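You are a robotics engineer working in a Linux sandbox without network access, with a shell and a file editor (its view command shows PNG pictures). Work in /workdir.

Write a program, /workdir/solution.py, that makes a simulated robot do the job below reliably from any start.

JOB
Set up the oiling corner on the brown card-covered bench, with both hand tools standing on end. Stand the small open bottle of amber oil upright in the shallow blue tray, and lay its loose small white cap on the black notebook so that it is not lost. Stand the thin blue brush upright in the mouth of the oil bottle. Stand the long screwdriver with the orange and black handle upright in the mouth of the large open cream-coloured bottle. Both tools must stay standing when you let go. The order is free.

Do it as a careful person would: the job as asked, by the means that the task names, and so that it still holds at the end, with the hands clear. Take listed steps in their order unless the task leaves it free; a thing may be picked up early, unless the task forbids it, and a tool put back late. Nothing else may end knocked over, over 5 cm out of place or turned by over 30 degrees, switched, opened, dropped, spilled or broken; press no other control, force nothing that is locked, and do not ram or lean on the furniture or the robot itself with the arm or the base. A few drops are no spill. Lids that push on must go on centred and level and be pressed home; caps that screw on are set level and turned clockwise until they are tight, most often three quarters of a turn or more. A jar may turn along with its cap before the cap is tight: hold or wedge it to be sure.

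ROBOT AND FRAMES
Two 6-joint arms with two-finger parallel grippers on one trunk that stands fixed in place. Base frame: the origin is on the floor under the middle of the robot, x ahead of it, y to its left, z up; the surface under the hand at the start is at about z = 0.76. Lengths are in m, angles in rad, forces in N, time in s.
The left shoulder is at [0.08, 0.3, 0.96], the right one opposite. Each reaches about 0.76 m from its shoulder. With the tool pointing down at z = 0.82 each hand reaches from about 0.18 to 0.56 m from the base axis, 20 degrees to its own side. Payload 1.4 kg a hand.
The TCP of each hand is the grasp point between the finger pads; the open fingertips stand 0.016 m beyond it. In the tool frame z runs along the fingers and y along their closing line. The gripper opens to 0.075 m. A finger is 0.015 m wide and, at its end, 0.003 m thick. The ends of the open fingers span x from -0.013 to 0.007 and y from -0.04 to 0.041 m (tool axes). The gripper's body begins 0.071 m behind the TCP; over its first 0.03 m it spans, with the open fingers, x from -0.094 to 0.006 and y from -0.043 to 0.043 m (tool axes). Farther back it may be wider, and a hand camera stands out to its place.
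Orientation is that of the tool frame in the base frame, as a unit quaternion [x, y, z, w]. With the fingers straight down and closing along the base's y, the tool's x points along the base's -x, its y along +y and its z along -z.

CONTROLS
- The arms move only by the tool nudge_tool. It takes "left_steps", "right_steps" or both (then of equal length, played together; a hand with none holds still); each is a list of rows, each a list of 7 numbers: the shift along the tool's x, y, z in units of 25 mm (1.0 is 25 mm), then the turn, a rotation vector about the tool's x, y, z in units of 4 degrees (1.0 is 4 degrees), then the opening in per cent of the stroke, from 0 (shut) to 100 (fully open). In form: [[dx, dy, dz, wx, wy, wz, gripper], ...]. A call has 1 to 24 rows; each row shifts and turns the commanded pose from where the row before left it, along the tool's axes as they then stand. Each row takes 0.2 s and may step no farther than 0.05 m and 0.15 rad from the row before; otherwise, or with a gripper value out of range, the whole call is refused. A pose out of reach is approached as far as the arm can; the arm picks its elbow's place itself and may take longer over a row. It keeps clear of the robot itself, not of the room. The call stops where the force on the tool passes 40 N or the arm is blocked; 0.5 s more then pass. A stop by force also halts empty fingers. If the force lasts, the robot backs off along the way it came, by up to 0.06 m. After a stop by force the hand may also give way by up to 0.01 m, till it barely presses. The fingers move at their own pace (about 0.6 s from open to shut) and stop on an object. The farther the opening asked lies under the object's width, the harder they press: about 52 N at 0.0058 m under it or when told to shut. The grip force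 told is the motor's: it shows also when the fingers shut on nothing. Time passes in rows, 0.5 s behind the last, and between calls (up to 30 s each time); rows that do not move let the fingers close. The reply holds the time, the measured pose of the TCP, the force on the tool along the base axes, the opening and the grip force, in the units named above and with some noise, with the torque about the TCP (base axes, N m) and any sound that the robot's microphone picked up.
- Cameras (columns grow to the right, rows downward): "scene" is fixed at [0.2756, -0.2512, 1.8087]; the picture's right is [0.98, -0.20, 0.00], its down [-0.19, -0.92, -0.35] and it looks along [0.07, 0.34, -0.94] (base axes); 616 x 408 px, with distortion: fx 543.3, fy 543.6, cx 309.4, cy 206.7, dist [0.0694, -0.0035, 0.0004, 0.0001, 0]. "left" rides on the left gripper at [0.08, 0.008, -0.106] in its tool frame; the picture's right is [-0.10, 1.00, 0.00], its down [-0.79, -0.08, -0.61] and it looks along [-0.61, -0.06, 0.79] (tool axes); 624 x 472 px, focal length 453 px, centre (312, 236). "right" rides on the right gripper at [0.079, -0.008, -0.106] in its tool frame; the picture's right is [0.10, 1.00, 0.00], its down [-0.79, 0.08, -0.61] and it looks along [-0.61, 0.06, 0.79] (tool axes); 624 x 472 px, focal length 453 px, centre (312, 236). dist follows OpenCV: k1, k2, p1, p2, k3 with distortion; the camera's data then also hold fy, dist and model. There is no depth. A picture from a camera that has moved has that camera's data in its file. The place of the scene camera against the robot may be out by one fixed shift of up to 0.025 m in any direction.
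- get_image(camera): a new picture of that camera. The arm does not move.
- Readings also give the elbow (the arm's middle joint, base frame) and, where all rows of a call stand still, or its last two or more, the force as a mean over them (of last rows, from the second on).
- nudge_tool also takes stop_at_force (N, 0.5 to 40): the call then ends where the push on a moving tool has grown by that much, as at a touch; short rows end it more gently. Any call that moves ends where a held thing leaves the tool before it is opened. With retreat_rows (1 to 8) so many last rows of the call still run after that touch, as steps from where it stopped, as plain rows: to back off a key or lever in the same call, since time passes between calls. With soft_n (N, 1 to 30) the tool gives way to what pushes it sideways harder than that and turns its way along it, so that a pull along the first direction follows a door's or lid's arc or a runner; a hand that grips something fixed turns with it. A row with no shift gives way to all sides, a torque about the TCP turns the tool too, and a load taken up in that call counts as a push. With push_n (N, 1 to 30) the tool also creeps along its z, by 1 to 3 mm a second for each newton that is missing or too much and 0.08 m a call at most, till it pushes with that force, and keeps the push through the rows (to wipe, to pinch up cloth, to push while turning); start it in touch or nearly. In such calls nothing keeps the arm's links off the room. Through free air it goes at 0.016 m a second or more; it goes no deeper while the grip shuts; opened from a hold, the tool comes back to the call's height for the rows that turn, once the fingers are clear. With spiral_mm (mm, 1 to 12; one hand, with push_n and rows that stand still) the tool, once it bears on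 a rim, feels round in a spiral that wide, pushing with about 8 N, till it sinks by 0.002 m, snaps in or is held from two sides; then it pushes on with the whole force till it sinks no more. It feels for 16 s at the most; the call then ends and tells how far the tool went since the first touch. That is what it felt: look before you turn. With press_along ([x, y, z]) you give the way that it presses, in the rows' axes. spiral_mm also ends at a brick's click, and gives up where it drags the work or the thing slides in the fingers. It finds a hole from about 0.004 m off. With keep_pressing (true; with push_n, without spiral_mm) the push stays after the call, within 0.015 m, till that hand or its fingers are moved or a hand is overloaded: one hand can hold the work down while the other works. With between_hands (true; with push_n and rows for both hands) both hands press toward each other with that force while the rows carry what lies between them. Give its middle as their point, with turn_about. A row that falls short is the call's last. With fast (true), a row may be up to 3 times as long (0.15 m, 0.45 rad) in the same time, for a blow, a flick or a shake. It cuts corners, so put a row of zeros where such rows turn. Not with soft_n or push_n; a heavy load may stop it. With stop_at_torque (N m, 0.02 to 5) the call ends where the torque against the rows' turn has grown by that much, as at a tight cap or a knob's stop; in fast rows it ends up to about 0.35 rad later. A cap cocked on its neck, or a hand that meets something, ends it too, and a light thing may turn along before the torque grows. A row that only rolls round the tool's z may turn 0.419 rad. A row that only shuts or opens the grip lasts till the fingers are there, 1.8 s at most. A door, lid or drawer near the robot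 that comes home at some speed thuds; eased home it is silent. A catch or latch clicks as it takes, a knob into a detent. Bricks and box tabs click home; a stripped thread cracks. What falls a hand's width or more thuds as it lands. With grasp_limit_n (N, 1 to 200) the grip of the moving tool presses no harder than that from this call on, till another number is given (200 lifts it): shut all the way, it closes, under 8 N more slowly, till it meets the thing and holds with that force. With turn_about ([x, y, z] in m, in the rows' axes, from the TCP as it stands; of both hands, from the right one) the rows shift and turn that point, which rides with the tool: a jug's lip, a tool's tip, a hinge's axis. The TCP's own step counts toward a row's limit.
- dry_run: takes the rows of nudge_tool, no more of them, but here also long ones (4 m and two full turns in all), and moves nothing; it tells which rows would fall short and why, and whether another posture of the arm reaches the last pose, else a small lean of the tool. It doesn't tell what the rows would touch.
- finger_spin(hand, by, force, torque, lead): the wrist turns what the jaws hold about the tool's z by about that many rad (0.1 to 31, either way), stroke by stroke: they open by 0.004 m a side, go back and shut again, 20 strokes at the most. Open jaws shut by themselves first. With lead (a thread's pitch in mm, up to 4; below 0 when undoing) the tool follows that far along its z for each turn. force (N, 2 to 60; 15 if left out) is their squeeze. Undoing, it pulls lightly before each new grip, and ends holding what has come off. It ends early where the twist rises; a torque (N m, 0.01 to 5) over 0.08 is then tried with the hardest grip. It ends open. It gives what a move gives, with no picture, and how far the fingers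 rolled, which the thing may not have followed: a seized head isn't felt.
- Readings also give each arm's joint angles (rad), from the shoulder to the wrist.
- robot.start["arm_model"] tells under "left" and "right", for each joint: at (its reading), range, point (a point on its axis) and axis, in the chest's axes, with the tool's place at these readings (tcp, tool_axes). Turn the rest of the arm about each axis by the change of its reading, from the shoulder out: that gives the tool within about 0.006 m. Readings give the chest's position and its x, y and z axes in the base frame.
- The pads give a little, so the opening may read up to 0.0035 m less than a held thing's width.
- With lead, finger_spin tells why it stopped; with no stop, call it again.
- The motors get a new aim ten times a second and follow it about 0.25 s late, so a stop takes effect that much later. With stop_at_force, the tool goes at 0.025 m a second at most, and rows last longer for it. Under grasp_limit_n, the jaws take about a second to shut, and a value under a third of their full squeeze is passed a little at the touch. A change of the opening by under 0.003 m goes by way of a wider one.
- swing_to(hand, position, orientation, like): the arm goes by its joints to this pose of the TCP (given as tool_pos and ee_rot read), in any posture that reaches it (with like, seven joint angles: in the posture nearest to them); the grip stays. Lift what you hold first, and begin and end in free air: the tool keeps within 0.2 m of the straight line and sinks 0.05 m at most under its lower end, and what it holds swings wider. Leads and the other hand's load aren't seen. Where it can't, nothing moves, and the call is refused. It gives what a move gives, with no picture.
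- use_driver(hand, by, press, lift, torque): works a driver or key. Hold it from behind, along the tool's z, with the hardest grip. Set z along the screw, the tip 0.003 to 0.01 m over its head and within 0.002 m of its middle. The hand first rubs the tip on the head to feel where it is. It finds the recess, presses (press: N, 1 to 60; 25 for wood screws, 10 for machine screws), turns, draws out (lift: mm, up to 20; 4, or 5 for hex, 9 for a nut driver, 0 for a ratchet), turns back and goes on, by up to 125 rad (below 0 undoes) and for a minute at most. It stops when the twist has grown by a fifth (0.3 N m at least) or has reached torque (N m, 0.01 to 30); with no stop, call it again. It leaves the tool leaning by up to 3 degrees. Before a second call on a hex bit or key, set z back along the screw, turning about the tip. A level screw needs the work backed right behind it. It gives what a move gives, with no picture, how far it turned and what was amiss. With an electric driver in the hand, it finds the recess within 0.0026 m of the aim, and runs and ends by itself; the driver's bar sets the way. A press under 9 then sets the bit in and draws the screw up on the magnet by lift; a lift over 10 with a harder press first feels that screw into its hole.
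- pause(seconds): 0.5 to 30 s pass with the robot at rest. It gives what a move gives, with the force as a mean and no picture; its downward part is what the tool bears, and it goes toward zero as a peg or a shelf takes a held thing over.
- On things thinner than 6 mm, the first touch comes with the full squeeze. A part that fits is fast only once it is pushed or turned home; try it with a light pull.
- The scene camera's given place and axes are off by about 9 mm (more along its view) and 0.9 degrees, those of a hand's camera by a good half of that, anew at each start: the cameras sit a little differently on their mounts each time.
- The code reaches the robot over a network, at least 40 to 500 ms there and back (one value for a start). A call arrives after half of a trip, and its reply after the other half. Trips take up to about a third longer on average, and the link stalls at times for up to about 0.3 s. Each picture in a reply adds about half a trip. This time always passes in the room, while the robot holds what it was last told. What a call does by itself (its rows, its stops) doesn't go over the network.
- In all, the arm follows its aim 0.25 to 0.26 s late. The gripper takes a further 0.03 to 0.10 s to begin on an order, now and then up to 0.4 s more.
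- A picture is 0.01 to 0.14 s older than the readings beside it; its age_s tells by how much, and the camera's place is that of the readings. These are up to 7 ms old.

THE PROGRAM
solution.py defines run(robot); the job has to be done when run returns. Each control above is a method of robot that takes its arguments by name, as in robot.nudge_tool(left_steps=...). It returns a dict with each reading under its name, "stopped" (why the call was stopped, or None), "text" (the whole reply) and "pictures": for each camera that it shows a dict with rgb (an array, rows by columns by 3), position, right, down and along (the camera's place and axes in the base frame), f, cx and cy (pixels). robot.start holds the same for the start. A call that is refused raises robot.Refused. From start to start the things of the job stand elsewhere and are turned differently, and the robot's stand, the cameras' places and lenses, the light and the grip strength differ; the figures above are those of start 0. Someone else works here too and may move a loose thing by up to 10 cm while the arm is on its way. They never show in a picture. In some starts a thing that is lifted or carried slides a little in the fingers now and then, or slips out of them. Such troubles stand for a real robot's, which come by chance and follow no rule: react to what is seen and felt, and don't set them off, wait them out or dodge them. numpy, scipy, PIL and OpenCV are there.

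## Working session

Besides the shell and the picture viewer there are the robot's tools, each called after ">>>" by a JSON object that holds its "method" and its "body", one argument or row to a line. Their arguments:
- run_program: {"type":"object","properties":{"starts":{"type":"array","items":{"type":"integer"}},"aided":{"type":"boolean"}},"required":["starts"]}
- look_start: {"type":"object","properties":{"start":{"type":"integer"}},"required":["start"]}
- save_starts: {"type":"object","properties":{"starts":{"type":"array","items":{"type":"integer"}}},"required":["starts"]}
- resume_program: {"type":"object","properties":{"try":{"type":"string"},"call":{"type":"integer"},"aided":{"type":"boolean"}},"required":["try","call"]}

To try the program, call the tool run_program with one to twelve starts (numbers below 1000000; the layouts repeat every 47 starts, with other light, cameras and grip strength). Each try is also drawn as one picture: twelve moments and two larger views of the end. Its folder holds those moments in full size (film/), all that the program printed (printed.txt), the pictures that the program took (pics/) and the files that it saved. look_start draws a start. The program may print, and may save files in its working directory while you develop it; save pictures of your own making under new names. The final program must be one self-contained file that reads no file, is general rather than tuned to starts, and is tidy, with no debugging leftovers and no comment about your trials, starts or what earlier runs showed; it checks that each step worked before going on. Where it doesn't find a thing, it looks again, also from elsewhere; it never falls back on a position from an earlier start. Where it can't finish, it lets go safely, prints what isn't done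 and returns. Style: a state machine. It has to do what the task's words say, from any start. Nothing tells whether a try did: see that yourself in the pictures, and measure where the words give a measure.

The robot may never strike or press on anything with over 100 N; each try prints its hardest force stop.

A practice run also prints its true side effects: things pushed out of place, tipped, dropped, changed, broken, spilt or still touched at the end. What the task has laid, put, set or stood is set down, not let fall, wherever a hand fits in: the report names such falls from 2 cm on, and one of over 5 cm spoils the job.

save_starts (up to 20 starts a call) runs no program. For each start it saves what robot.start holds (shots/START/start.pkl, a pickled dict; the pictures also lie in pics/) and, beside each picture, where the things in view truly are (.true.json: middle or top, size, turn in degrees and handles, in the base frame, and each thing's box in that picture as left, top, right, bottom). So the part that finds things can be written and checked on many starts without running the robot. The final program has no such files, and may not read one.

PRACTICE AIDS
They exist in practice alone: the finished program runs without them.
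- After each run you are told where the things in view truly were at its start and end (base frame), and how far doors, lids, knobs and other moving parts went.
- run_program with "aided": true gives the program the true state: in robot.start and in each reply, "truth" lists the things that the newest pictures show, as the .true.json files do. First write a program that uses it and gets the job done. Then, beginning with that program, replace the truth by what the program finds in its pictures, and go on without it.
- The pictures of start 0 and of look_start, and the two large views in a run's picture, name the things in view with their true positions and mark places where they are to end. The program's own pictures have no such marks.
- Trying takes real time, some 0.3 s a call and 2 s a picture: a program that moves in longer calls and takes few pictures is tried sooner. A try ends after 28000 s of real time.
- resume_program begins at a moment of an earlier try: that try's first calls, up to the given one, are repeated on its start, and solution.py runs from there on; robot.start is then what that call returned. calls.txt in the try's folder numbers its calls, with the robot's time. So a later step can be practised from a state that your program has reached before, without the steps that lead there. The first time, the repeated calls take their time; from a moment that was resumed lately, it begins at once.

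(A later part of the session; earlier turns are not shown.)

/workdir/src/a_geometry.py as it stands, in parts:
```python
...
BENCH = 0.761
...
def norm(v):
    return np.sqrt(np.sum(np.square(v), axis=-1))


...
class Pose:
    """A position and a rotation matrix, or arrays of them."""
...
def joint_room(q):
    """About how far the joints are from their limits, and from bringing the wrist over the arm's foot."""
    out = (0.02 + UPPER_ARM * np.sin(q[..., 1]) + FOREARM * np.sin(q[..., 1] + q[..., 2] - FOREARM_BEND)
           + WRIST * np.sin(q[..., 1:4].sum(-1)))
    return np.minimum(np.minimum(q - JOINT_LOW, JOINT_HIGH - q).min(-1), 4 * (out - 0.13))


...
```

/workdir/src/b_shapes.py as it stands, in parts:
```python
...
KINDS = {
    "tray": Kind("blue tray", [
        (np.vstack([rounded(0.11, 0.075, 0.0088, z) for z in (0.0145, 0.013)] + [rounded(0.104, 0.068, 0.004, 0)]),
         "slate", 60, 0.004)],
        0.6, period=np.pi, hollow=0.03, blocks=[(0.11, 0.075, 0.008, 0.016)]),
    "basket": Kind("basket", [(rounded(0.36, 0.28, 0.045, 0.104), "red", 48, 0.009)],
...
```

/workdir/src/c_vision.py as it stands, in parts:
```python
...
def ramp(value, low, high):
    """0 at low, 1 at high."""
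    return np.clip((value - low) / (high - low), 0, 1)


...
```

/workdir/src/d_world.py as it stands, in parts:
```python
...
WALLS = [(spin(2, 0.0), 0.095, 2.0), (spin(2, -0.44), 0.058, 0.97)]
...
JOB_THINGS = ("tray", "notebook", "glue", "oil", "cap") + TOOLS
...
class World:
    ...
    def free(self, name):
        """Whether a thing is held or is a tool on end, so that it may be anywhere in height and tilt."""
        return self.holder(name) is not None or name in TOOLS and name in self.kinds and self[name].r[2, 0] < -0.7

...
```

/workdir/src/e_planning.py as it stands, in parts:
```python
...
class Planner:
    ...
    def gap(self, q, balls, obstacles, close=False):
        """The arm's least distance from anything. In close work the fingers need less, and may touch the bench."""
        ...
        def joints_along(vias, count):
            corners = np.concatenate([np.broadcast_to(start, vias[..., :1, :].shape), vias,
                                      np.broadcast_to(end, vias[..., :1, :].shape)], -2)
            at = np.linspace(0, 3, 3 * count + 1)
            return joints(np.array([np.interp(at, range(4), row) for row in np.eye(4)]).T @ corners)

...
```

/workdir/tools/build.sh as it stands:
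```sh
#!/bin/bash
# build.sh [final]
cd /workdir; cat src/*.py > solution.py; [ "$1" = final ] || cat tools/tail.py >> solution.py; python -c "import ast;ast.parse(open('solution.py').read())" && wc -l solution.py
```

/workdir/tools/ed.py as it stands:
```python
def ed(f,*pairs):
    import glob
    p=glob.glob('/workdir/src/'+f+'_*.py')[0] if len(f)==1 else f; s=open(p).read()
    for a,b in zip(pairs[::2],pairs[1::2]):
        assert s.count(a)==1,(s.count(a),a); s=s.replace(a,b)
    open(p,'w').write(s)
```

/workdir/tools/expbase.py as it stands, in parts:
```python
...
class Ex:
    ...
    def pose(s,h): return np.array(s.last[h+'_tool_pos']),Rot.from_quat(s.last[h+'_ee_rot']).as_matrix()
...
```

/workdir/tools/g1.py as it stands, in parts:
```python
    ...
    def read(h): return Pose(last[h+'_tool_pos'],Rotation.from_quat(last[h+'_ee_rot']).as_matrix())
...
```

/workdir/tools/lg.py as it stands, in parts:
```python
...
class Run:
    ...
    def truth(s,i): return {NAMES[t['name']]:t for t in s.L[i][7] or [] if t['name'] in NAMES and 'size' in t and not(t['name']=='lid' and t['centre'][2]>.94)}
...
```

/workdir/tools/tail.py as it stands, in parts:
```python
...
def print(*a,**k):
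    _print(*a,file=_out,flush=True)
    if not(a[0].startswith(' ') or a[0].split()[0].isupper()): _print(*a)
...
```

```bash
cd /workdir; cat runs/017_start14/dev.txt | sed -n 14,200p | cut -c1-170
```

```text
CHOOSE None c29 t83 cpu13  
   L12 c32 s tra+0.99/1.0 not+1.00/1.0 glu+0.88/1.0 oil+0.71/1.0 cap+0.92/1.0 scr+0.86/1.0 bru+0.87/1.0
FIND cap c32 t92 cpu13  
PLAN cap c32 t92 cpu13  
REACH cap c32 t92 cpu16 left cap m1.77 w28 tilt29 
   L13 c35 s tra+0.99/0.9 not+0.98/0.5 glu+0.88/1.0 oil+0.70/1.0 scr+0.85/1.0 bru+0.87/1.0
   L14 c36 l tra+0.80/0.7 cap+0.75/1.0 scr+0.73/0.5 bru+0.98/1.0
      settle 3.0: 6.2 2.4 strain 3.8 err [ 0.2 -1.8 -1.5]
      settle 3.0: 33.8 0.9 strain 3.5 err [-0.4 -0.8  0.2]
   L15 c39 l tra+0.78/0.5 cap+0.74/1.0 scr+0.63/0.4 bru+0.97/1.0
      settle 1.7: 15.2 1.7 1.0 strain 3.0 err [ 1.   0.  -0.2]
      settle 2.0: 8.9 0.7 strain 3.9 err [ 0.   0.7 -0.3]
GRASP cap c42 t113 cpu17  
      settle 4.0: 25.0 5.7 0.7 strain 9.1 err [ 0.3 -0.2  0.5]
   L16 c46 l tra+0.92/0.6 cap-0.40/0.7 scr+0.85/0.5 bru-0.40/0.5
CARRY cap c46 t119 cpu17 width 0.0265 
   L17 c48 l tra+0.74/0.5 not+0.65/0.2 cap-0.57/0.7 scr+0.65/1.0
ALIGN cap c48 t124 cpu18 width 0.0265 
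   L18 c49 s tra+1.00/1.0 not+0.99/0.7 glu+0.88/1.0 oil+0.71/1.0 scr+0.87/1.0 bru+0.86/1.0
      settle 1.5: 6.5 1.4 strain 3.3 err [-0.2 -1.3  0.6]
LOWER cap c50 t128 cpu18  
      settle 2.0: 13.6 1.2 strain 4.1 err [-0.1 -0.8  0.8]
      settle 2.0: 13.9 0.5 strain 4.3 err [-0.  -0.5 -0.3]
      settle 1.5: 8.7 2.2 1.8 strain 5.5 err [ 0.1 -0.6  1.7]
LET_GO cap c54 t133 cpu18 width 0.0265 
CHOOSE cap c56 t138 cpu18  
   L19 c58 s tra+1.00/1.0 not+1.00/1.0 glu+0.88/1.0 oil+0.71/1.0 cap+0.96/1.0 scr+0.87/1.0 bru+0.87/1.0
FIND cap c58 t142 cpu19  
CHOOSE cap c58 t142 cpu19  
   L20 c59 s tra+0.99/1.0 not+1.00/1.0 glu+0.89/1.0 oil+0.71/1.0 cap+0.95/1.0 scr+0.87/1.0 bru+0.87/1.0
FIND oil c59 t142 cpu19  
PLAN oil c59 t142 cpu19  
REACH oil c59 t142 cpu26 left glue m1.18 w27 tilt70 
   L21 c63 s tra+0.81/0.4 not+1.00/0.5 glu+0.95/0.9 oil+0.71/1.0 cap+0.60/0.9 scr+0.87/1.0 bru+0.87/1.0
   L22 c64 l glu+0.72/0.6
      settle 3.0: 2.9 strain 5.0 err [-1.7  1.3  1.9]
      settle 3.0: 38.5 4.0 6.1 5.3 1.0 strain 15.7 err [-0.4 -0.7 -0.6]
   L23 c69 l glu-0.61/0.7
      settle 1.7: 14.6 12.6 1.5 strain 13.8 err [-0.3 -0.4  1.4]
      settle 2.0: 9.3 1.1 strain 9.5 err [ 0.7  0.3 -0.8]
GRASP oil c72 t173 cpu26  
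      settle 4.0: 25.0 23.3 8.6 strain 24.5 err [-1.2  1.2 -8.4]
   L24 c76 l glu-0.62/0.5
CARRY oil c76 t179 cpu27 width 0.0265 
   L25 c78 l glu+0.69/0.5
ALIGN oil c78 t182 cpu27 width 0.0265 
   L26 c79 s not+1.00/0.7 oil+0.77/0.8 cap+0.95/1.0 scr+0.86/1.0 bru+0.88/1.0
      settle 1.5: 8.2 1.3 strain 18.1 err [-0.1 -1.2  0.5]
LOWER oil c80 t186 cpu27  
      settle 2.0: 8.5 7.5 3.4 1.2 strain 4.1 err [0.3 0.9 0.7]
      settle 2.0: 8.7 2.4 1.9 strain 5.6 err [1.1 0.4 1.4]
      settle 1.5: 10.5 4.5 3.7 strain 9.8 err [0.6 0.4 3.6]
LET_GO oil c87 t194 cpu27 width 0.0264 
CHOOSE oil c89 t199 cpu27  
   L27 c92 s tra+1.00/1.0 not+1.00/1.0 glu+0.88/1.0 oil+0.72/1.0 cap+0.96/1.0 scr+0.88/1.0 bru+0.87/1.0
FIND oil c92 t206 cpu28  
PLAN oil c92 t206 cpu28  
REACH oil c92 t206 cpu29 right oil m1.58 w22 tilt40 
   L28 c95 s tra+0.99/1.0 not+1.00/1.0 cap+0.95/1.0 scr+0.86/1.0 bru+0.89/1.0
   L29 c96 r oil+0.86/0.8
      settle 3.0: 2.1 strain 3.5 err [-1.9 -0.8  0.5]
      settle 3.0: 37.4 2.1 strain 5.4 err [-2.1  0.2  0. ]
   L30 c98 r oil+0.86/0.8
      settle 1.7: 16.1 0.9 strain 4.8 err [0.5 0.7 0.2]
      settle 2.0: 9.1 1.8 strain 4.9 err [ 1.  -1.2  0.9]
GRASP oil c100 t222 cpu30  
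      settle 4.0: 25.0 15.7 2.4 strain 22.4 err [-0.2  0.3 -2.4]
   L31 c104 r oil+0.79/0.7
CARRY oil c104 t228 cpu30 width 0.0211 
      TEXT ["right joints allow a turn about the tool's z of: [1.396, -2.618]", 'stopped in row 7 (right hand): the held thing left the tool; the commanded pose is now th
carry: the right arm stopped: stopped in row 7 (right hand): the held thing left the tool; the commanded pose is now the measured one
RECOVER oil c105 t231 cpu30  
CHOOSE oil c106 t233 cpu30  
   L32 c108 s tra+0.99/1.0 not+1.00/1.0 glu+0.88/1.0 oil!0.73/1.0 cap+0.95/1.0 scr+0.87/1.0 bru+0.87/1.0
FIND oil c108 t237 cpu30  
PLAN oil c108 t237 cpu30  
REACH oil c108 t237 cpu32 right oil m1.59 w22 tilt40 
   L33 c110 s tra+0.99/1.0 not+1.00/1.0 cap+0.95/1.0 scr+0.86/1.0 bru+0.90/1.0
   L34 c111 r oil+0.83/0.7
      settle 3.0: 3.8 1.8 strain 5.0 err [ 1.2 -0.   1.3]
      settle 3.0: 36.3 3.2 1.6 strain 1.5 err [ 1.4  0.5 -0.6]
   L35 c115 r oil+0.88/0.8
      settle 1.7: 15.2 2.8 2.2 1.1 strain 4.5 err [ 0.8 -0.7  0.3]
      settle 2.0: 8.6 3.0 1.6 strain 3.3 err [ 0.1  0.3 -1.6]
GRASP oil c120 t258 cpu33  
      settle 4.0: 25.0 17.1 2.6 strain 19.6 err [-0.1 -0.5  2.5]
   L36 c124 r oil+0.72/0.7
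CARRY oil c124 t264 cpu33 width 0.0218 
   L37 c126 r glu-0.59/0.9 oil+0.76/0.7
ALIGN oil c126 t270 cpu35 width 0.0218 
   L38 c127 s not+1.00/1.0 glu+0.82/1.0 cap+0.96/1.0 scr-0.38/0.2
   L39 c130 l tra+0.92/0.6 glu-0.40/0.3 oil+0.71/1.0
      settle 1.5: 7.2 1.7 2.4 2.0 5.5 1.6 1.4 strain 9.5 err [1.1 0.8 0.5]
LOWER oil c136 t287 cpu36  
      settle 2.0: 13.6 6.4 0.8 strain 2.9 err [ 0.3 -0.7 -0.3]
      settle 2.0: 12.8 1.3 strain 3.6 err [-1.2  0.5  0.3]
      settle 1.5: 9.4 1.0 strain 2.7 err [ 0.1 -0.3  1. ]
LET_GO oil c140 t293 cpu36 width 0.0218 
CHOOSE oil c142 t296 cpu36  
   L40 c145 s tra+0.96/1.0 not+1.00/1.0 glu+0.87/1.0 oil+0.66/0.9 cap+0.96/1.0 scr+0.88/1.0 bru+0.87/1.0
FIND oil c145 t306 cpu37  
CHOOSE oil c145 t306 cpu37  
   L41 c146 s tra+0.96/1.0 not+1.00/1.0 glu+0.87/1.0 oil+0.67/0.9 cap+0.96/1.0 scr+0.88/1.0 bru+0.87/1.0
FIND brush c146 t306 cpu38  
PLAN brush c146 t306 cpu38  
REACH brush c146 t306 cpu39 left brush m1.78 w9 tilt30 
   L42 c149 s tra+0.96/0.8 not+1.00/0.9 glu+0.86/1.0 oil+0.65/0.9 cap+0.94/1.0 scr+0.86/0.7 bru+0.88/0.6
   L43 c150 l tra+0.98/0.5 oil+0.63/0.8 scr+0.67/0.9 bru+0.94/1.0
      settle 3.0: 1.5 strain 6.9 err [-1.2  0.8  0.3]
      settle 3.0: 36.9 0.9 strain 5.8 err [0.2 0.6 0.5]
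   L44 c152 l tra+0.80/0.3 oil+0.90/0.4 scr+0.60/0.9 bru+0.94/1.0
      settle 1.7: 15.6 1.4 strain 5.3 err [ 0.8 -1.2 -0. ]
      settle 3.5: 9.8 3.6 3.0 strain 14.6 err [1.  0.2 2.9]
GRASP brush c155 t326 cpu41  
      settle 4.0: 40.0 11.2 2.7 strain 5.7 err [ 0.7 -1.9  1.9]
   L45 c159 l tra+0.92/0.4 oil+0.77/0.4 scr+0.68/0.8
CARRY brush c159 t331 cpu42 width 0.0075 
   L46 c162 l 
ALIGN brush c162 t342 cpu42 width 0.0075 
   L47 c163 s tra+0.92/0.6 not+1.00/1.0 glu+0.86/1.0 oil-0.37/0.3 cap+0.96/1.0
   L48 c166 r tra+0.98/0.6 oil+0.74/0.9 bru+0.82/0.9
   L49 c168 r tra-0.38/0.2 not+0.93/0.9 oil+0.86/0.9 cap+0.70/1.0 scr+0.91/0.4 bru+0.79/1.0
      settle 1.5: 6.8 0.9 strain 7.6 err [-0.5  0.3  0.6]
LOWER brush c169 t358 cpu44  
      settle 2.0: 19.8 1.8 strain 12.2 err [-0.2 -0.1  1.8]
      settle 2.0: 21.0 0.6 strain 12.2 err [-0.5 -0.1 -0.3]
      settle 2.0: 18.9 1.5 strain 11.5 err [ 0.6  1.3 -0.3]
      settle 2.0: 18.9 2.2 4.8 1.3 strain 7.4 err [-0.6 -0.7 -1. ]
      settle 2.0: 18.3 5.7 1.4 strain 8.1 err [-0.3 -1.4  0.2]
      settle 1.5: 9.4 1.0 strain 8.5 err [ 0.6  0.7 -0.4]
LET_GO brush c178 t371 cpu44 width 0.0075 
CHOOSE brush c180 t375 cpu44  
   L50 c185 s tra+0.97/1.0 not+1.00/1.0 glu+0.87/1.0 oil+0.66/0.9 cap+0.96/1.0 scr+0.88/1.0 bru+0.96/0.6
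FIND brush c185 t390 cpu44  
   L51 c187 r oil+0.77/0.5 bru+1.00/0.7
   L52 c189 r not+0.99/0.8 oil+0.81/0.7 cap+0.74/1.0 scr+0.82/0.4 bru+1.00/0.6
CHOOSE brush c189 t402 cpu46  
   L53 c192 s tra+0.97/1.0 not+1.00/1.0 glu+0.87/1.0 oil+0.66/0.9 cap+0.96/1.0 scr+0.88/1.0 bru+0.97/0.6
FIND screwdriver c192 t411 cpu46  
PLAN screwdriver c192 t411 cpu46  
REACH screwdriver c192 t411 cpu48 left screwdriver m1.82 w32 tilt6 
   L54 c196 s tra+0.94/1.0 not+1.00/1.0 glu+0.86/1.0 oil+0.66/0.9 cap+0.96/1.0 bru+0.97/0.6
   L55 c197 l scr+0.93/0.7
      settle 3.0: 4.9 1.8 strain 5.9 err [ 1.2 -1.  -1. ]
      settle 3.0: 34.9 1.5 strain 9.3 err [ 0.5 -1.2  0.7]
   L56 c200 l scr+0.91/0.8
      settle 1.7: 15.9 1.1 strain 6.0 err [ 1.1  0.2 -0.3]
      settle 2.0: 8.8 0.9 strain 9.2 err [ 0.2 -0.9  0.1]
GRASP screwdriver c202 t430 cpu49  
      settle 4.0: 40.0 8.2 1.8 strain 13.2 err [-0.3  1.4 -1.2]
   L57 c206 l scr+0.83/0.5
CARRY screwdriver c206 t435 cpu49 width 0.0328 
   L58 c209 l scr+0.68/0.6
ALIGN screwdriver c209 t446 cpu49 width 0.0328 
   L59 c210 s tra+0.97/1.0 not+1.00/1.0 glu-0.45/0.3 oil+0.65/0.9 cap+0.96/1.0 bru+0.95/0.6
   L60 c212 r tra+0.62/0.3 glu+0.85/0.9 scr+0.97/0.5
   L61 c215 r tra+0.76/0.5 glu+0.91/0.7 oil+0.79/0.8 scr+0.95/0.6 bru+0.87/0.6
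      settle 1.5: 6.8 0.7 strain 7.6 err [-0.1  0.2  0.6]
LOWER screwdriver c216 t462 cpu51  
      settle 2.0: 23.4 2.4 6.2 3.3 strain 18.0 err [ 0.5 -0.3 -3.3]
      settle 2.0: 19.5 5.1 0.9 strain 6.1 err [-0.  -0.   0.9]
      settle 2.0: 23.7 3.6 4.3 1.2 strain 15.8 err [ 0.6 -0.3 -1. ]
      settle 2.0: 21.8 6.1 4.4 3.1 strain 4.9 err [ 0.5  1.6 -2.6]
      settle 2.0: 20.3 5.7 2.7 2.0 strain 10.1 err [-0.4 -1.7  0.9]
   L62 c231 s tra+0.93/1.0 not+1.00/1.0 oil+0.65/0.9 cap+0.96/1.0 bru+0.94/0.6
   L63 c232 r tra+0.87/0.5 glu+0.94/0.5 oil+0.83/0.8 scr+0.74/0.8 bru+0.57/0.6
   L64 c235 r glu+0.83/0.8 scr+0.61/0.6
      settle 0.8: 7.4 3.9 2.2 2.7 3.8 3.7 3.8 2.2 1.5 strain 5.6 err [1.  0.4 1.1]
      settle 1.5: 6.2 5.3 strain 3.8 err [-0.8 -0.3  5.2]
LET_GO screwdriver c244 t502 cpu52 width 0.0328 
CHOOSE screwdriver c246 t506 cpu52  lean 0.5
   L65 c250 s tra+0.97/1.0 not+1.00/1.0 glu+0.80/0.7 oil+0.66/0.9 cap+0.96/1.0 scr-0.45/0.8 bru+0.97/0.6
FIND screwdriver c250 t518 cpu52  
   L66 c252 r tra-0.48/0.2 glu+0.80/0.7 scr+0.72/0.7
   L67 c254 r glu+0.86/0.6 scr+0.75/0.7
CHOOSE screwdriver c254 t528 cpu53  lean 11.1
   L68 c256 s tra+0.97/1.0 not+1.00/1.0 glu+0.83/0.7 oil+0.65/0.9 cap+0.96/1.0 scr-0.54/0.8 bru+0.97/0.6
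FIND cap c256 t534 cpu54  
CHOOSE cap c256 t534 cpu54  lean 11.1
   L69 c257 s tra+0.97/1.0 not+1.00/1.0 glu+0.83/0.7 oil+0.66/0.9 cap+0.96/1.0 scr-0.53/0.8 bru+0.97/0.6
FIND oil c257 t534 cpu54  
CHOOSE oil c257 t534 cpu54  lean 11.1
   L70 c258 s tra+0.97/1.0 not+1.00/1.0 glu+0.83/0.7 oil+0.65/0.9 cap+0.96/1.0 scr-0.53/0.8 bru+0.97/0.6
FIND brush c258 t534 cpu54  
   L71 c260 r oil+0.87/0.5 bru+1.00/0.6
   L72 c262 r tra-0.59/0.2 glu+0.74/0.6 oil+0.88/0.6 bru+0.91/0.6
CHOOSE brush c262 t547 cpu55  lean 11.1
```

```bash
cd /workdir; export OMP_NUM_THREADS=1 OPENBLAS_NUM_THREADS=1; cat tools/ed.py; grep -n "depths" src/*.py tools/*.py; cat tools/t_plan.py; python - <<'E'
exec(open('/workdir/tools/lg.py').read())
R=Run('017_start14')
for i in (30,31,32): print(R.truth(i).get('oil'))
e=[e for e in R.log if e[0]=='reply' and e[1]==105][0]; print(e[3]['text']); print(np.array(e[2]['right_steps']))
e=[e for e in R.log if e[0]=='reply' and e[1]==103][0]; print(e[3]['text'])
E
```

```text
def ed(f,*pairs):
    import glob
    p=glob.glob('/workdir/src/'+f+'_*.py')[0] if len(f)==1 else f; s=open(p).read()
    for a,b in zip(pairs[::2],pairs[1::2]):
        assert s.count(a)==1,(s.count(a),a); s=s.replace(a,b)
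    open(p,'w').write(s)
src/d_world.py:56:        self.q, self.width, self.depths = {}, {}, np.full(len(WALLS), 0.52)
src/d_world.py:92:            self.depths = np.maximum(self.depths, [pose.p @ r[:, 0] for r, _, _ in WALLS])
src/d_world.py:168:        for (r, distance, top), depth in zip(walls, self.depths):
exec(open('/workdir/tools/dev.py').read())
def world_of(s):
    st,T=shot(s); W=World(st)
    for n in KINDS:
        if n in T: W.place(n,T[n])
    for h in SIDE: W.q[h]=parked(h)
    return W,T
def txt(W,m): return '%s %s %.2f w%d t%d'%(m.name[:3],m.hand[0],m.merit,m.hold.width*1e3,np.degrees(np.arccos(-Planner(W,m.hand).grip_pose(m).r[2,2]))) if m else 'none'
if __name__=='__main__':
  for s in eval(sys.argv[1]):
    W,T=world_of(s); line='%2d'%s; t0=time.time(); home=W['glue']
    bench=cv2.convexHull(np.vstack([W[n].to_world(KINDS[n].points)[:,:2] for n in JOB_THINGS]+[[[.4,0]]]).astype(np.float32))
    for n in STEPS:
        line+=' |'
        for k in range(3):
            t1=time.time(); m=best_move(W,n,GOALS[n]); merit=m.merit if m else -np.inf; line+=' '+txt(W,m)
            if merit<EASY and k<2:
                f=preparing_move(W,n,merit+.25,bench,home); line+=' [%s %.0fs]'%(txt(W,f),time.time()-t1)
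                if f: W.place(f.name,f.goal.placed(W)[f.end]); continue
            break
        end=GOALS[n].placed(W)[m.end if m else 0]
        W.stand(n,end) if n in TOOLS else W.place(n,end)
    print(line,'%.0fs'%(time.time()-t0),flush=True)
{'name': 'small oil bottle', 'centre': [0.646, -0.192, 0.809], 'size': [0.052, 0.052, 0.098], 'yaw': 90.0, 'tilt': 2, 'foot_top_z': [0.76, 0.859]}
{'name': 'small oil bottle', 'centre': [0.645, -0.191, 0.831], 'size': [0.052, 0.052, 0.098], 'yaw': 90.0, 'tilt': 1, 'foot_top_z': [0.781, 0.88]}
{'name': 'small oil bottle', 'centre': [0.637, -0.205, 0.809], 'size': [0.052, 0.052, 0.098], 'yaw': 91.0, 'tilt': 0, 'foot_top_z': [0.76, 0.858]}
time: 231.2
left_tool_pos: [0.2385, 0.5196, 1.0386]
left_ee_rot: [-0.427, 0.883, 0.082, 0.175]
left_ft_force: [0.5, -0.2, -0.1]
left_wrist_torque: [0.01, 0.0, -0.02]
left_width: 0.0604
left_gripper_force: 0.1
left_joint angles: [-0.892, -0.127, 0.0, 1.714, 1.164, 1.569, 0.01]
left_elbow: [0.0521, 0.2901, 1.222]
right_tool_pos: [0.6152, -0.1857, 0.9711]
right_ee_rot: [0.199, 0.908, -0.036, 0.367]
right_ft_force: [-6.6, -1.1, -1.6]
right_wrist_torque: [-0.01, 0.02, -0.03]
right_width: 0.0
right_gripper_force: 10.4
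right_joint angles: [0.276, 0.738, 0.0, 0.976, 0.764, 1.963, 0.572]
right_elbow: [0.25, -0.2459, 1.1551]
right joints allow a turn about the tool's z of: [1.396, -2.618]
chest position: [0.0002, 0.0, 0.9599]
chest axes: [[1.0, 0.0, 0.0], [0.0, 1.0, 0.0], [0.0, 0.0, 1.0]]
stopped in row 7 (right hand): the held thing left the tool; the commanded pose is now the measured one
[[ 0.127 -0.158 -0.192  0.149  0.238 -0.107  0.   ]
 [-0.274 -0.031 -0.656  0.083 -0.073  0.054  0.   ]
 [-0.471 -0.018 -0.7   -0.08  -0.136  0.076  0.   ]
 [-0.3   -0.089 -0.623  0.006  0.001  0.009  0.   ]
 [ 0.086 -0.051 -0.482  0.052  0.145 -0.097  0.   ]
 [ 0.274  0.28  -0.491 -0.182 -0.072 -0.061  0.   ]
 [ 0.362  0.255 -0.538 -0.129  0.029 -0.116  0.   ]
 [ 0.361  0.262 -0.535 -0.129  0.03  -0.115  0.   ]
 [ 0.422  0.215 -0.544 -0.062  0.123 -0.168  0.   ]
 [ 0.359  0.273 -0.528 -0.127  0.03  -0.117  0.   ]
 [ 0.357  0.28  -0.525 -0.127  0.031 -0.116  0.   ]
 [ 0.356  0.286 -0.522 -0.127  0.033 -0.116  0.   ]
 [ 0.354  0.293 -0.519 -0.127  0.034 -0.116  0.   ]
 [ 0.352  0.3   -0.516 -0.127  0.035 -0.116  0.   ]
 [ 0.355  0.302 -0.497 -0.123  0.036 -0.112  0.   ]
 [ 0.514  0.178  0.256 -0.01  -0.064  0.157  0.   ]
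 [ 0.627  0.122  0.266  0.072  0.018  0.106  0.   ]
 [ 0.829  0.096  0.484  0.217  0.148 -0.008  0.   ]
 [ 0.634  0.118  0.266  0.075  0.015  0.104  0.   ]
 [ 0.635  0.114  0.265  0.076  0.015  0.103  0.   ]
 [ 0.635  0.111  0.264  0.076  0.016  0.103  0.   ]
 [ 0.254  0.043  0.105  0.03   0.006  0.041  0.   ]]
time: 227.9
left_tool_pos: [0.2381, 0.5198, 1.0388]
left_ee_rot: [-0.428, 0.883, 0.082, 0.175]
left_ft_force: [1.2, 2.1, 1.8]
left_wrist_torque: [0.04, -0.08, -0.02]
left_width: 0.0604
left_gripper_force: 0.0
left_joint angles: [-0.892, -0.127, 0.0, 1.714, 1.166, 1.571, 0.01]
left_elbow: [0.0521, 0.2901, 1.222]
right_tool_pos: [0.6458, -0.1906, 0.8914]
right_ee_rot: [0.198, 0.913, -0.044, 0.353]
right_ft_force: [1.5, 0.9, -3.4]
right_wrist_torque: [-0.01, -0.02, -0.04]
right_width: 0.0211
right_gripper_force: 30.2
right_joint angles: [0.251, 0.929, 0.0, 0.937, 0.637, 1.95, 0.552]
right_elbow: [0.284, -0.242, 1.1181]
right joints allow a turn about the tool's z of: [1.396, -2.618]
chest position: [0.0002, 0.0, 0.9599]
chest axes: [[1.0, 0.0, 0.0], [0.0, 1.0, 0.0], [0.0, 0.0, 1.0]]
```

```bash
cd /workdir; export OMP_NUM_THREADS=1 OPENBLAS_NUM_THREADS=1; cd tools; python - <<'E'
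from ed import ed
ed('d','self.q, self.width, self.depths = {}, {}, np.full(len(WALLS), 0.52)','self.q, self.width, self.taken_from = {}, {}, [np.array([0.52, -0.12, BENCH])]',
'''        if name in JOB_THINGS and not self.free(name):
            self.depths = np.maximum(self.depths, [pose.p @ r[:, 0] for r, _, _ in WALLS])
''','',
'''        self.held[hand], self.kinds[name] = (name, grip), KINDS[name]
''','''        self.taken_from.append(self[name].p)
        self.held[hand], self.kinds[name] = (name, grip), KINDS[name]
''',
'''        for (r, distance, top), depth in zip(walls, self.depths):
            blocks.append((Pose(r[:, 0] * (depth + distance + 0.5), r), 1.0, 3.0, 0.0, top))
''','''        known = np.array(self.taken_from + [self[name].p for name in JOB_THINGS if name in self.kinds and not self.free(name)])
        for r, distance, top in walls:
            blocks.append((Pose(r[:, 0] * ((known @ r[:, 0]).max() + distance + 0.5), r), 1.0, 3.0, 0.0, top))
''')
ed('e','''        def cost(vias):
            q = joints_along(vias, 9)
            steps, gaps = norm(np.diff(q, axis=-2)), self.gap(q, balls, obstacles)
            faults = 40 * ramp(gaps, 0.03, -0.17) + 400 * np.maximum(least - gaps, 0) + 30 * np.maximum(0.1 - joint_room(q), 0)
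''','''        def least(q):
            """The gap that is needed, which is less only close to an end that is tight itself."""
            return np.minimum((end_gaps - 0.003 + 0.05 * norm(q[..., None, :] - ends)).min(-1), 0.014)

        def cost(vias):
            q = joints_along(vias, 9)
            steps, gaps = norm(np.diff(q, axis=-2)), self.gap(q, balls, obstacles)
            faults = 40 * ramp(gaps, 0.03, -0.17) + 400 * np.maximum(least(q) - gaps, 0) + 30 * np.maximum(0.1 - joint_room(q), 0)
''','''        least = min(self.gap(ends, balls, obstacles).min() - 0.003, 0.012)
''','''        end_gaps = self.gap(ends, balls, obstacles)
''','''roomy and gaps.min() > least - 0.002 and''','''roomy and (gaps - least(q)).min() > -0.002 and''')
E
cd ..
(python tools/t_plan.py "range(0,20)" > /tmp/p1.txt &  python tools/t_plan.py "range(20,39)" > /tmp/p2.txt; wait); cat /tmp/p1.txt /tmp/p2.txt
```

```text
 0 | cap l 1.79 w28 t29 | oil r 1.58 w22 t50 | bru r 1.76 w9 t35 | scr l 1.86 w32 t4 8s
 1 | cap l 1.79 w28 t29 | oil r 1.38 w22 t70 | none [bru r 1.78 w9 t19 3s] bru l 1.77 w9 t35 | scr r 1.88 w32 t10 10s
 2 | cap l 1.80 w28 t29 | oil r 1.58 w22 t50 | bru r 0.94 w9 t20 [bru r 1.83 w9 t10 3s] bru l 1.49 w9 t30 | scr r 1.87 w32 t10 12s
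 3 | cap r 1.80 w28 t29 | oil r 1.89 w52 t40 | bru l 1.59 w9 t30 | scr r 1.64 w32 t13 9s
 4 | cap l 1.79 w28 t29 | oil r 1.76 w52 t59 | bru r 1.43 w9 t10 | scr l 1.87 w32 t4 8s
 5 | cap r 1.80 w28 t29 | oil r 1.19 w22 t29 | bru r 1.44 w9 t4 | scr r 1.87 w32 t10 7s
 6 | cap l 1.78 w28 t29 | oil r 1.87 w52 t40 | bru r 0.80 w9 t30 [bru r 1.74 w9 t10 3s] bru r 1.76 w9 t35 | scr r 1.85 w32 t20 10s
 7 | cap l 1.80 w28 t29 | oil r 1.60 w22 t40 | none [bru l 1.87 w9 t10 2s] bru r 1.73 w9 t35 | scr l 1.84 w32 t4 10s
 8 | cap l 1.81 w28 t29 | oil r -0.07 w22 t80 [glu r 1.52 w27 t40 7s] oil r 1.55 w22 t50 | bru r 1.43 w9 t4 | scr r 1.87 w32 t10 15s
 9 | cap l 1.81 w28 t29 | none [glu l 0.93 w27 t80 8s] oil r 1.16 w22 t50 | bru r 1.72 w9 t35 | scr l 1.81 w32 t4 15s
10 | cap l 1.80 w28 t29 | oil r 1.27 w22 t50 | none [bru l 1.65 w9 t40 3s] bru r 1.76 w9 t35 | scr r 1.87 w32 t10 11s
11 | cap r 1.80 w28 t29 | oil r 1.79 w52 t59 | bru r 1.43 w9 t4 | scr r 1.89 w32 t10 9s
12 | cap l 1.78 w28 t29 | oil r 1.87 w52 t50 | bru l 1.77 w9 t35 | scr r 1.88 w32 t10 8s
13 | cap l 1.81 w28 t29 | oil r 1.85 w52 t59 | none [bru l 1.78 w9 t10 7s] bru r 1.72 w9 t30 | scr r 1.84 w32 t20 15s
14 | cap l 1.78 w28 t29 | none [glu l 1.16 w27 t70 7s] oil r 1.58 w22 t40 | bru l 1.76 w9 t35 | scr r 1.82 w32 t25 14s
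15 | cap r 1.79 w28 t29 | oil r 1.84 w52 t59 | bru r 1.72 w9 t30 | scr r 1.89 w32 t10 8s
16 | cap l 1.80 w28 t29 | none [glu r 1.52 w27 t40 2s] oil r 1.57 w22 t50 | bru l 1.78 w9 t35 | scr l 1.86 w32 t4 10s
17 | cap r 1.79 w28 t29 | oil r 1.90 w52 t40 | bru r 1.71 w9 t35 | scr r 1.88 w32 t10 9s
18 | cap r 1.80 w28 t29 | oil r 1.88 w52 t50 | bru r 0.60 w9 t14 [bru r 1.96 w9 t10 4s] bru r 1.47 w9 t30 | scr r 1.88 w32 t10 13s
19 | cap r 1.80 w28 t29 | oil r 0.81 w22 t29 [glu l 1.34 w27 t59 4s] oil r 1.60 w22 t40 | bru r 1.77 w9 t35 | scr r 1.86 w32 t10 13s
20 | cap l 1.80 w28 t29 | oil r 1.90 w52 t40 | bru r 1.71 w9 t30 | scr r 1.88 w32 t10 8s
21 | cap l 1.81 w28 t29 | none [glu r 1.52 w27 t40 8s] oil r 1.58 w22 t40 | bru r 1.73 w9 t35 | scr r 1.89 w32 t10 16s
22 | cap l 1.77 w28 t29 | oil r 1.87 w52 t50 | bru l 0.38 w9 t10 [bru r 1.93 w9 t10 4s] bru r 1.77 w9 t35 | scr r 1.89 w32 t10 12s
23 | cap l 1.80 w28 t29 | oil r 1.91 w52 t40 | none [glu r 1.52 w27 t40 25s] bru r 0.42 w9 t20 [none 18s] | scr r 1.88 w32 t10 50s
24 | cap l 1.80 w28 t29 | oil r 1.27 w22 t70 | bru r 1.74 w9 t35 | scr l 1.89 w32 t10 6s
25 | cap l 1.81 w28 t29 | none [glu r 1.52 w27 t40 4s] oil r 1.56 w22 t50 | bru r 1.39 w9 t4 | scr r 1.88 w32 t10 11s
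26 | cap r 1.79 w28 t29 | oil r 1.60 w22 t40 | none [bru r 1.78 w9 t10 2s] bru r 1.44 w9 t4 | scr r 1.83 w32 t20 11s
27 | cap l 1.80 w28 t29 | none [glu r 1.53 w27 t40 5s] oil r 1.55 w22 t50 | bru r 1.72 w9 t35 | scr r 1.87 w32 t10 11s
28 | cap l 1.81 w28 t29 | oil r 1.14 w22 t59 | bru l 1.74 w9 t35 | scr r 1.86 w32 t10 7s
29 | cap r 1.82 w28 t29 | oil r 1.58 w22 t40 | bru r 1.78 w9 t35 | scr r 1.89 w32 t10 8s
30 | cap r 1.80 w28 t29 | oil r 1.58 w22 t50 | bru r 1.26 w9 t30 | scr r 1.88 w32 t10 8s
31 | cap l 1.78 w28 t29 | oil r 1.90 w52 t40 | none [bru r 1.90 w9 t10 1s] bru r 1.72 w9 t30 | scr l 1.87 w32 t4 10s
32 | cap r 1.81 w28 t29 | oil r 1.88 w52 t50 | bru r 1.78 w9 t35 | scr r 1.88 w32 t10 9s
33 | cap l 1.80 w28 t29 | oil r 1.51 w22 t70 | bru r 1.23 w9 t30 | scr l 1.83 w32 t4 6s
34 | cap l 1.80 w28 t29 | oil r 1.87 w52 t50 | bru r 0.99 w9 t20 [bru r 1.97 w9 t10 4s] bru r 1.77 w9 t35 | scr r 1.79 w32 t30 12s
35 | cap r 1.80 w28 t29 | oil r 1.58 w22 t50 | bru r 1.72 w9 t35 | scr r 1.88 w32 t10 8s
36 | cap l 1.80 w28 t29 | none [glu l 1.35 w27 t59 7s] oil r 1.59 w22 t40 | bru r 1.77 w9 t35 | scr l 1.88 w32 t4 14s
37 | cap l 1.80 w28 t29 | oil r 0.86 w22 t40 [glu r 1.52 w27 t40 3s] oil r 1.58 w22 t40 | bru l 1.75 w9 t35 | scr r 1.87 w32 t10 11s
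38 | cap r 1.82 w28 t29 | oil r 1.75 w52 t59 | bru r 1.77 w9 t35 | scr r 1.89 w32 t10 8s
```

```bash
cd /workdir; tools/build.sh
```

```text
1585 solution.py
```

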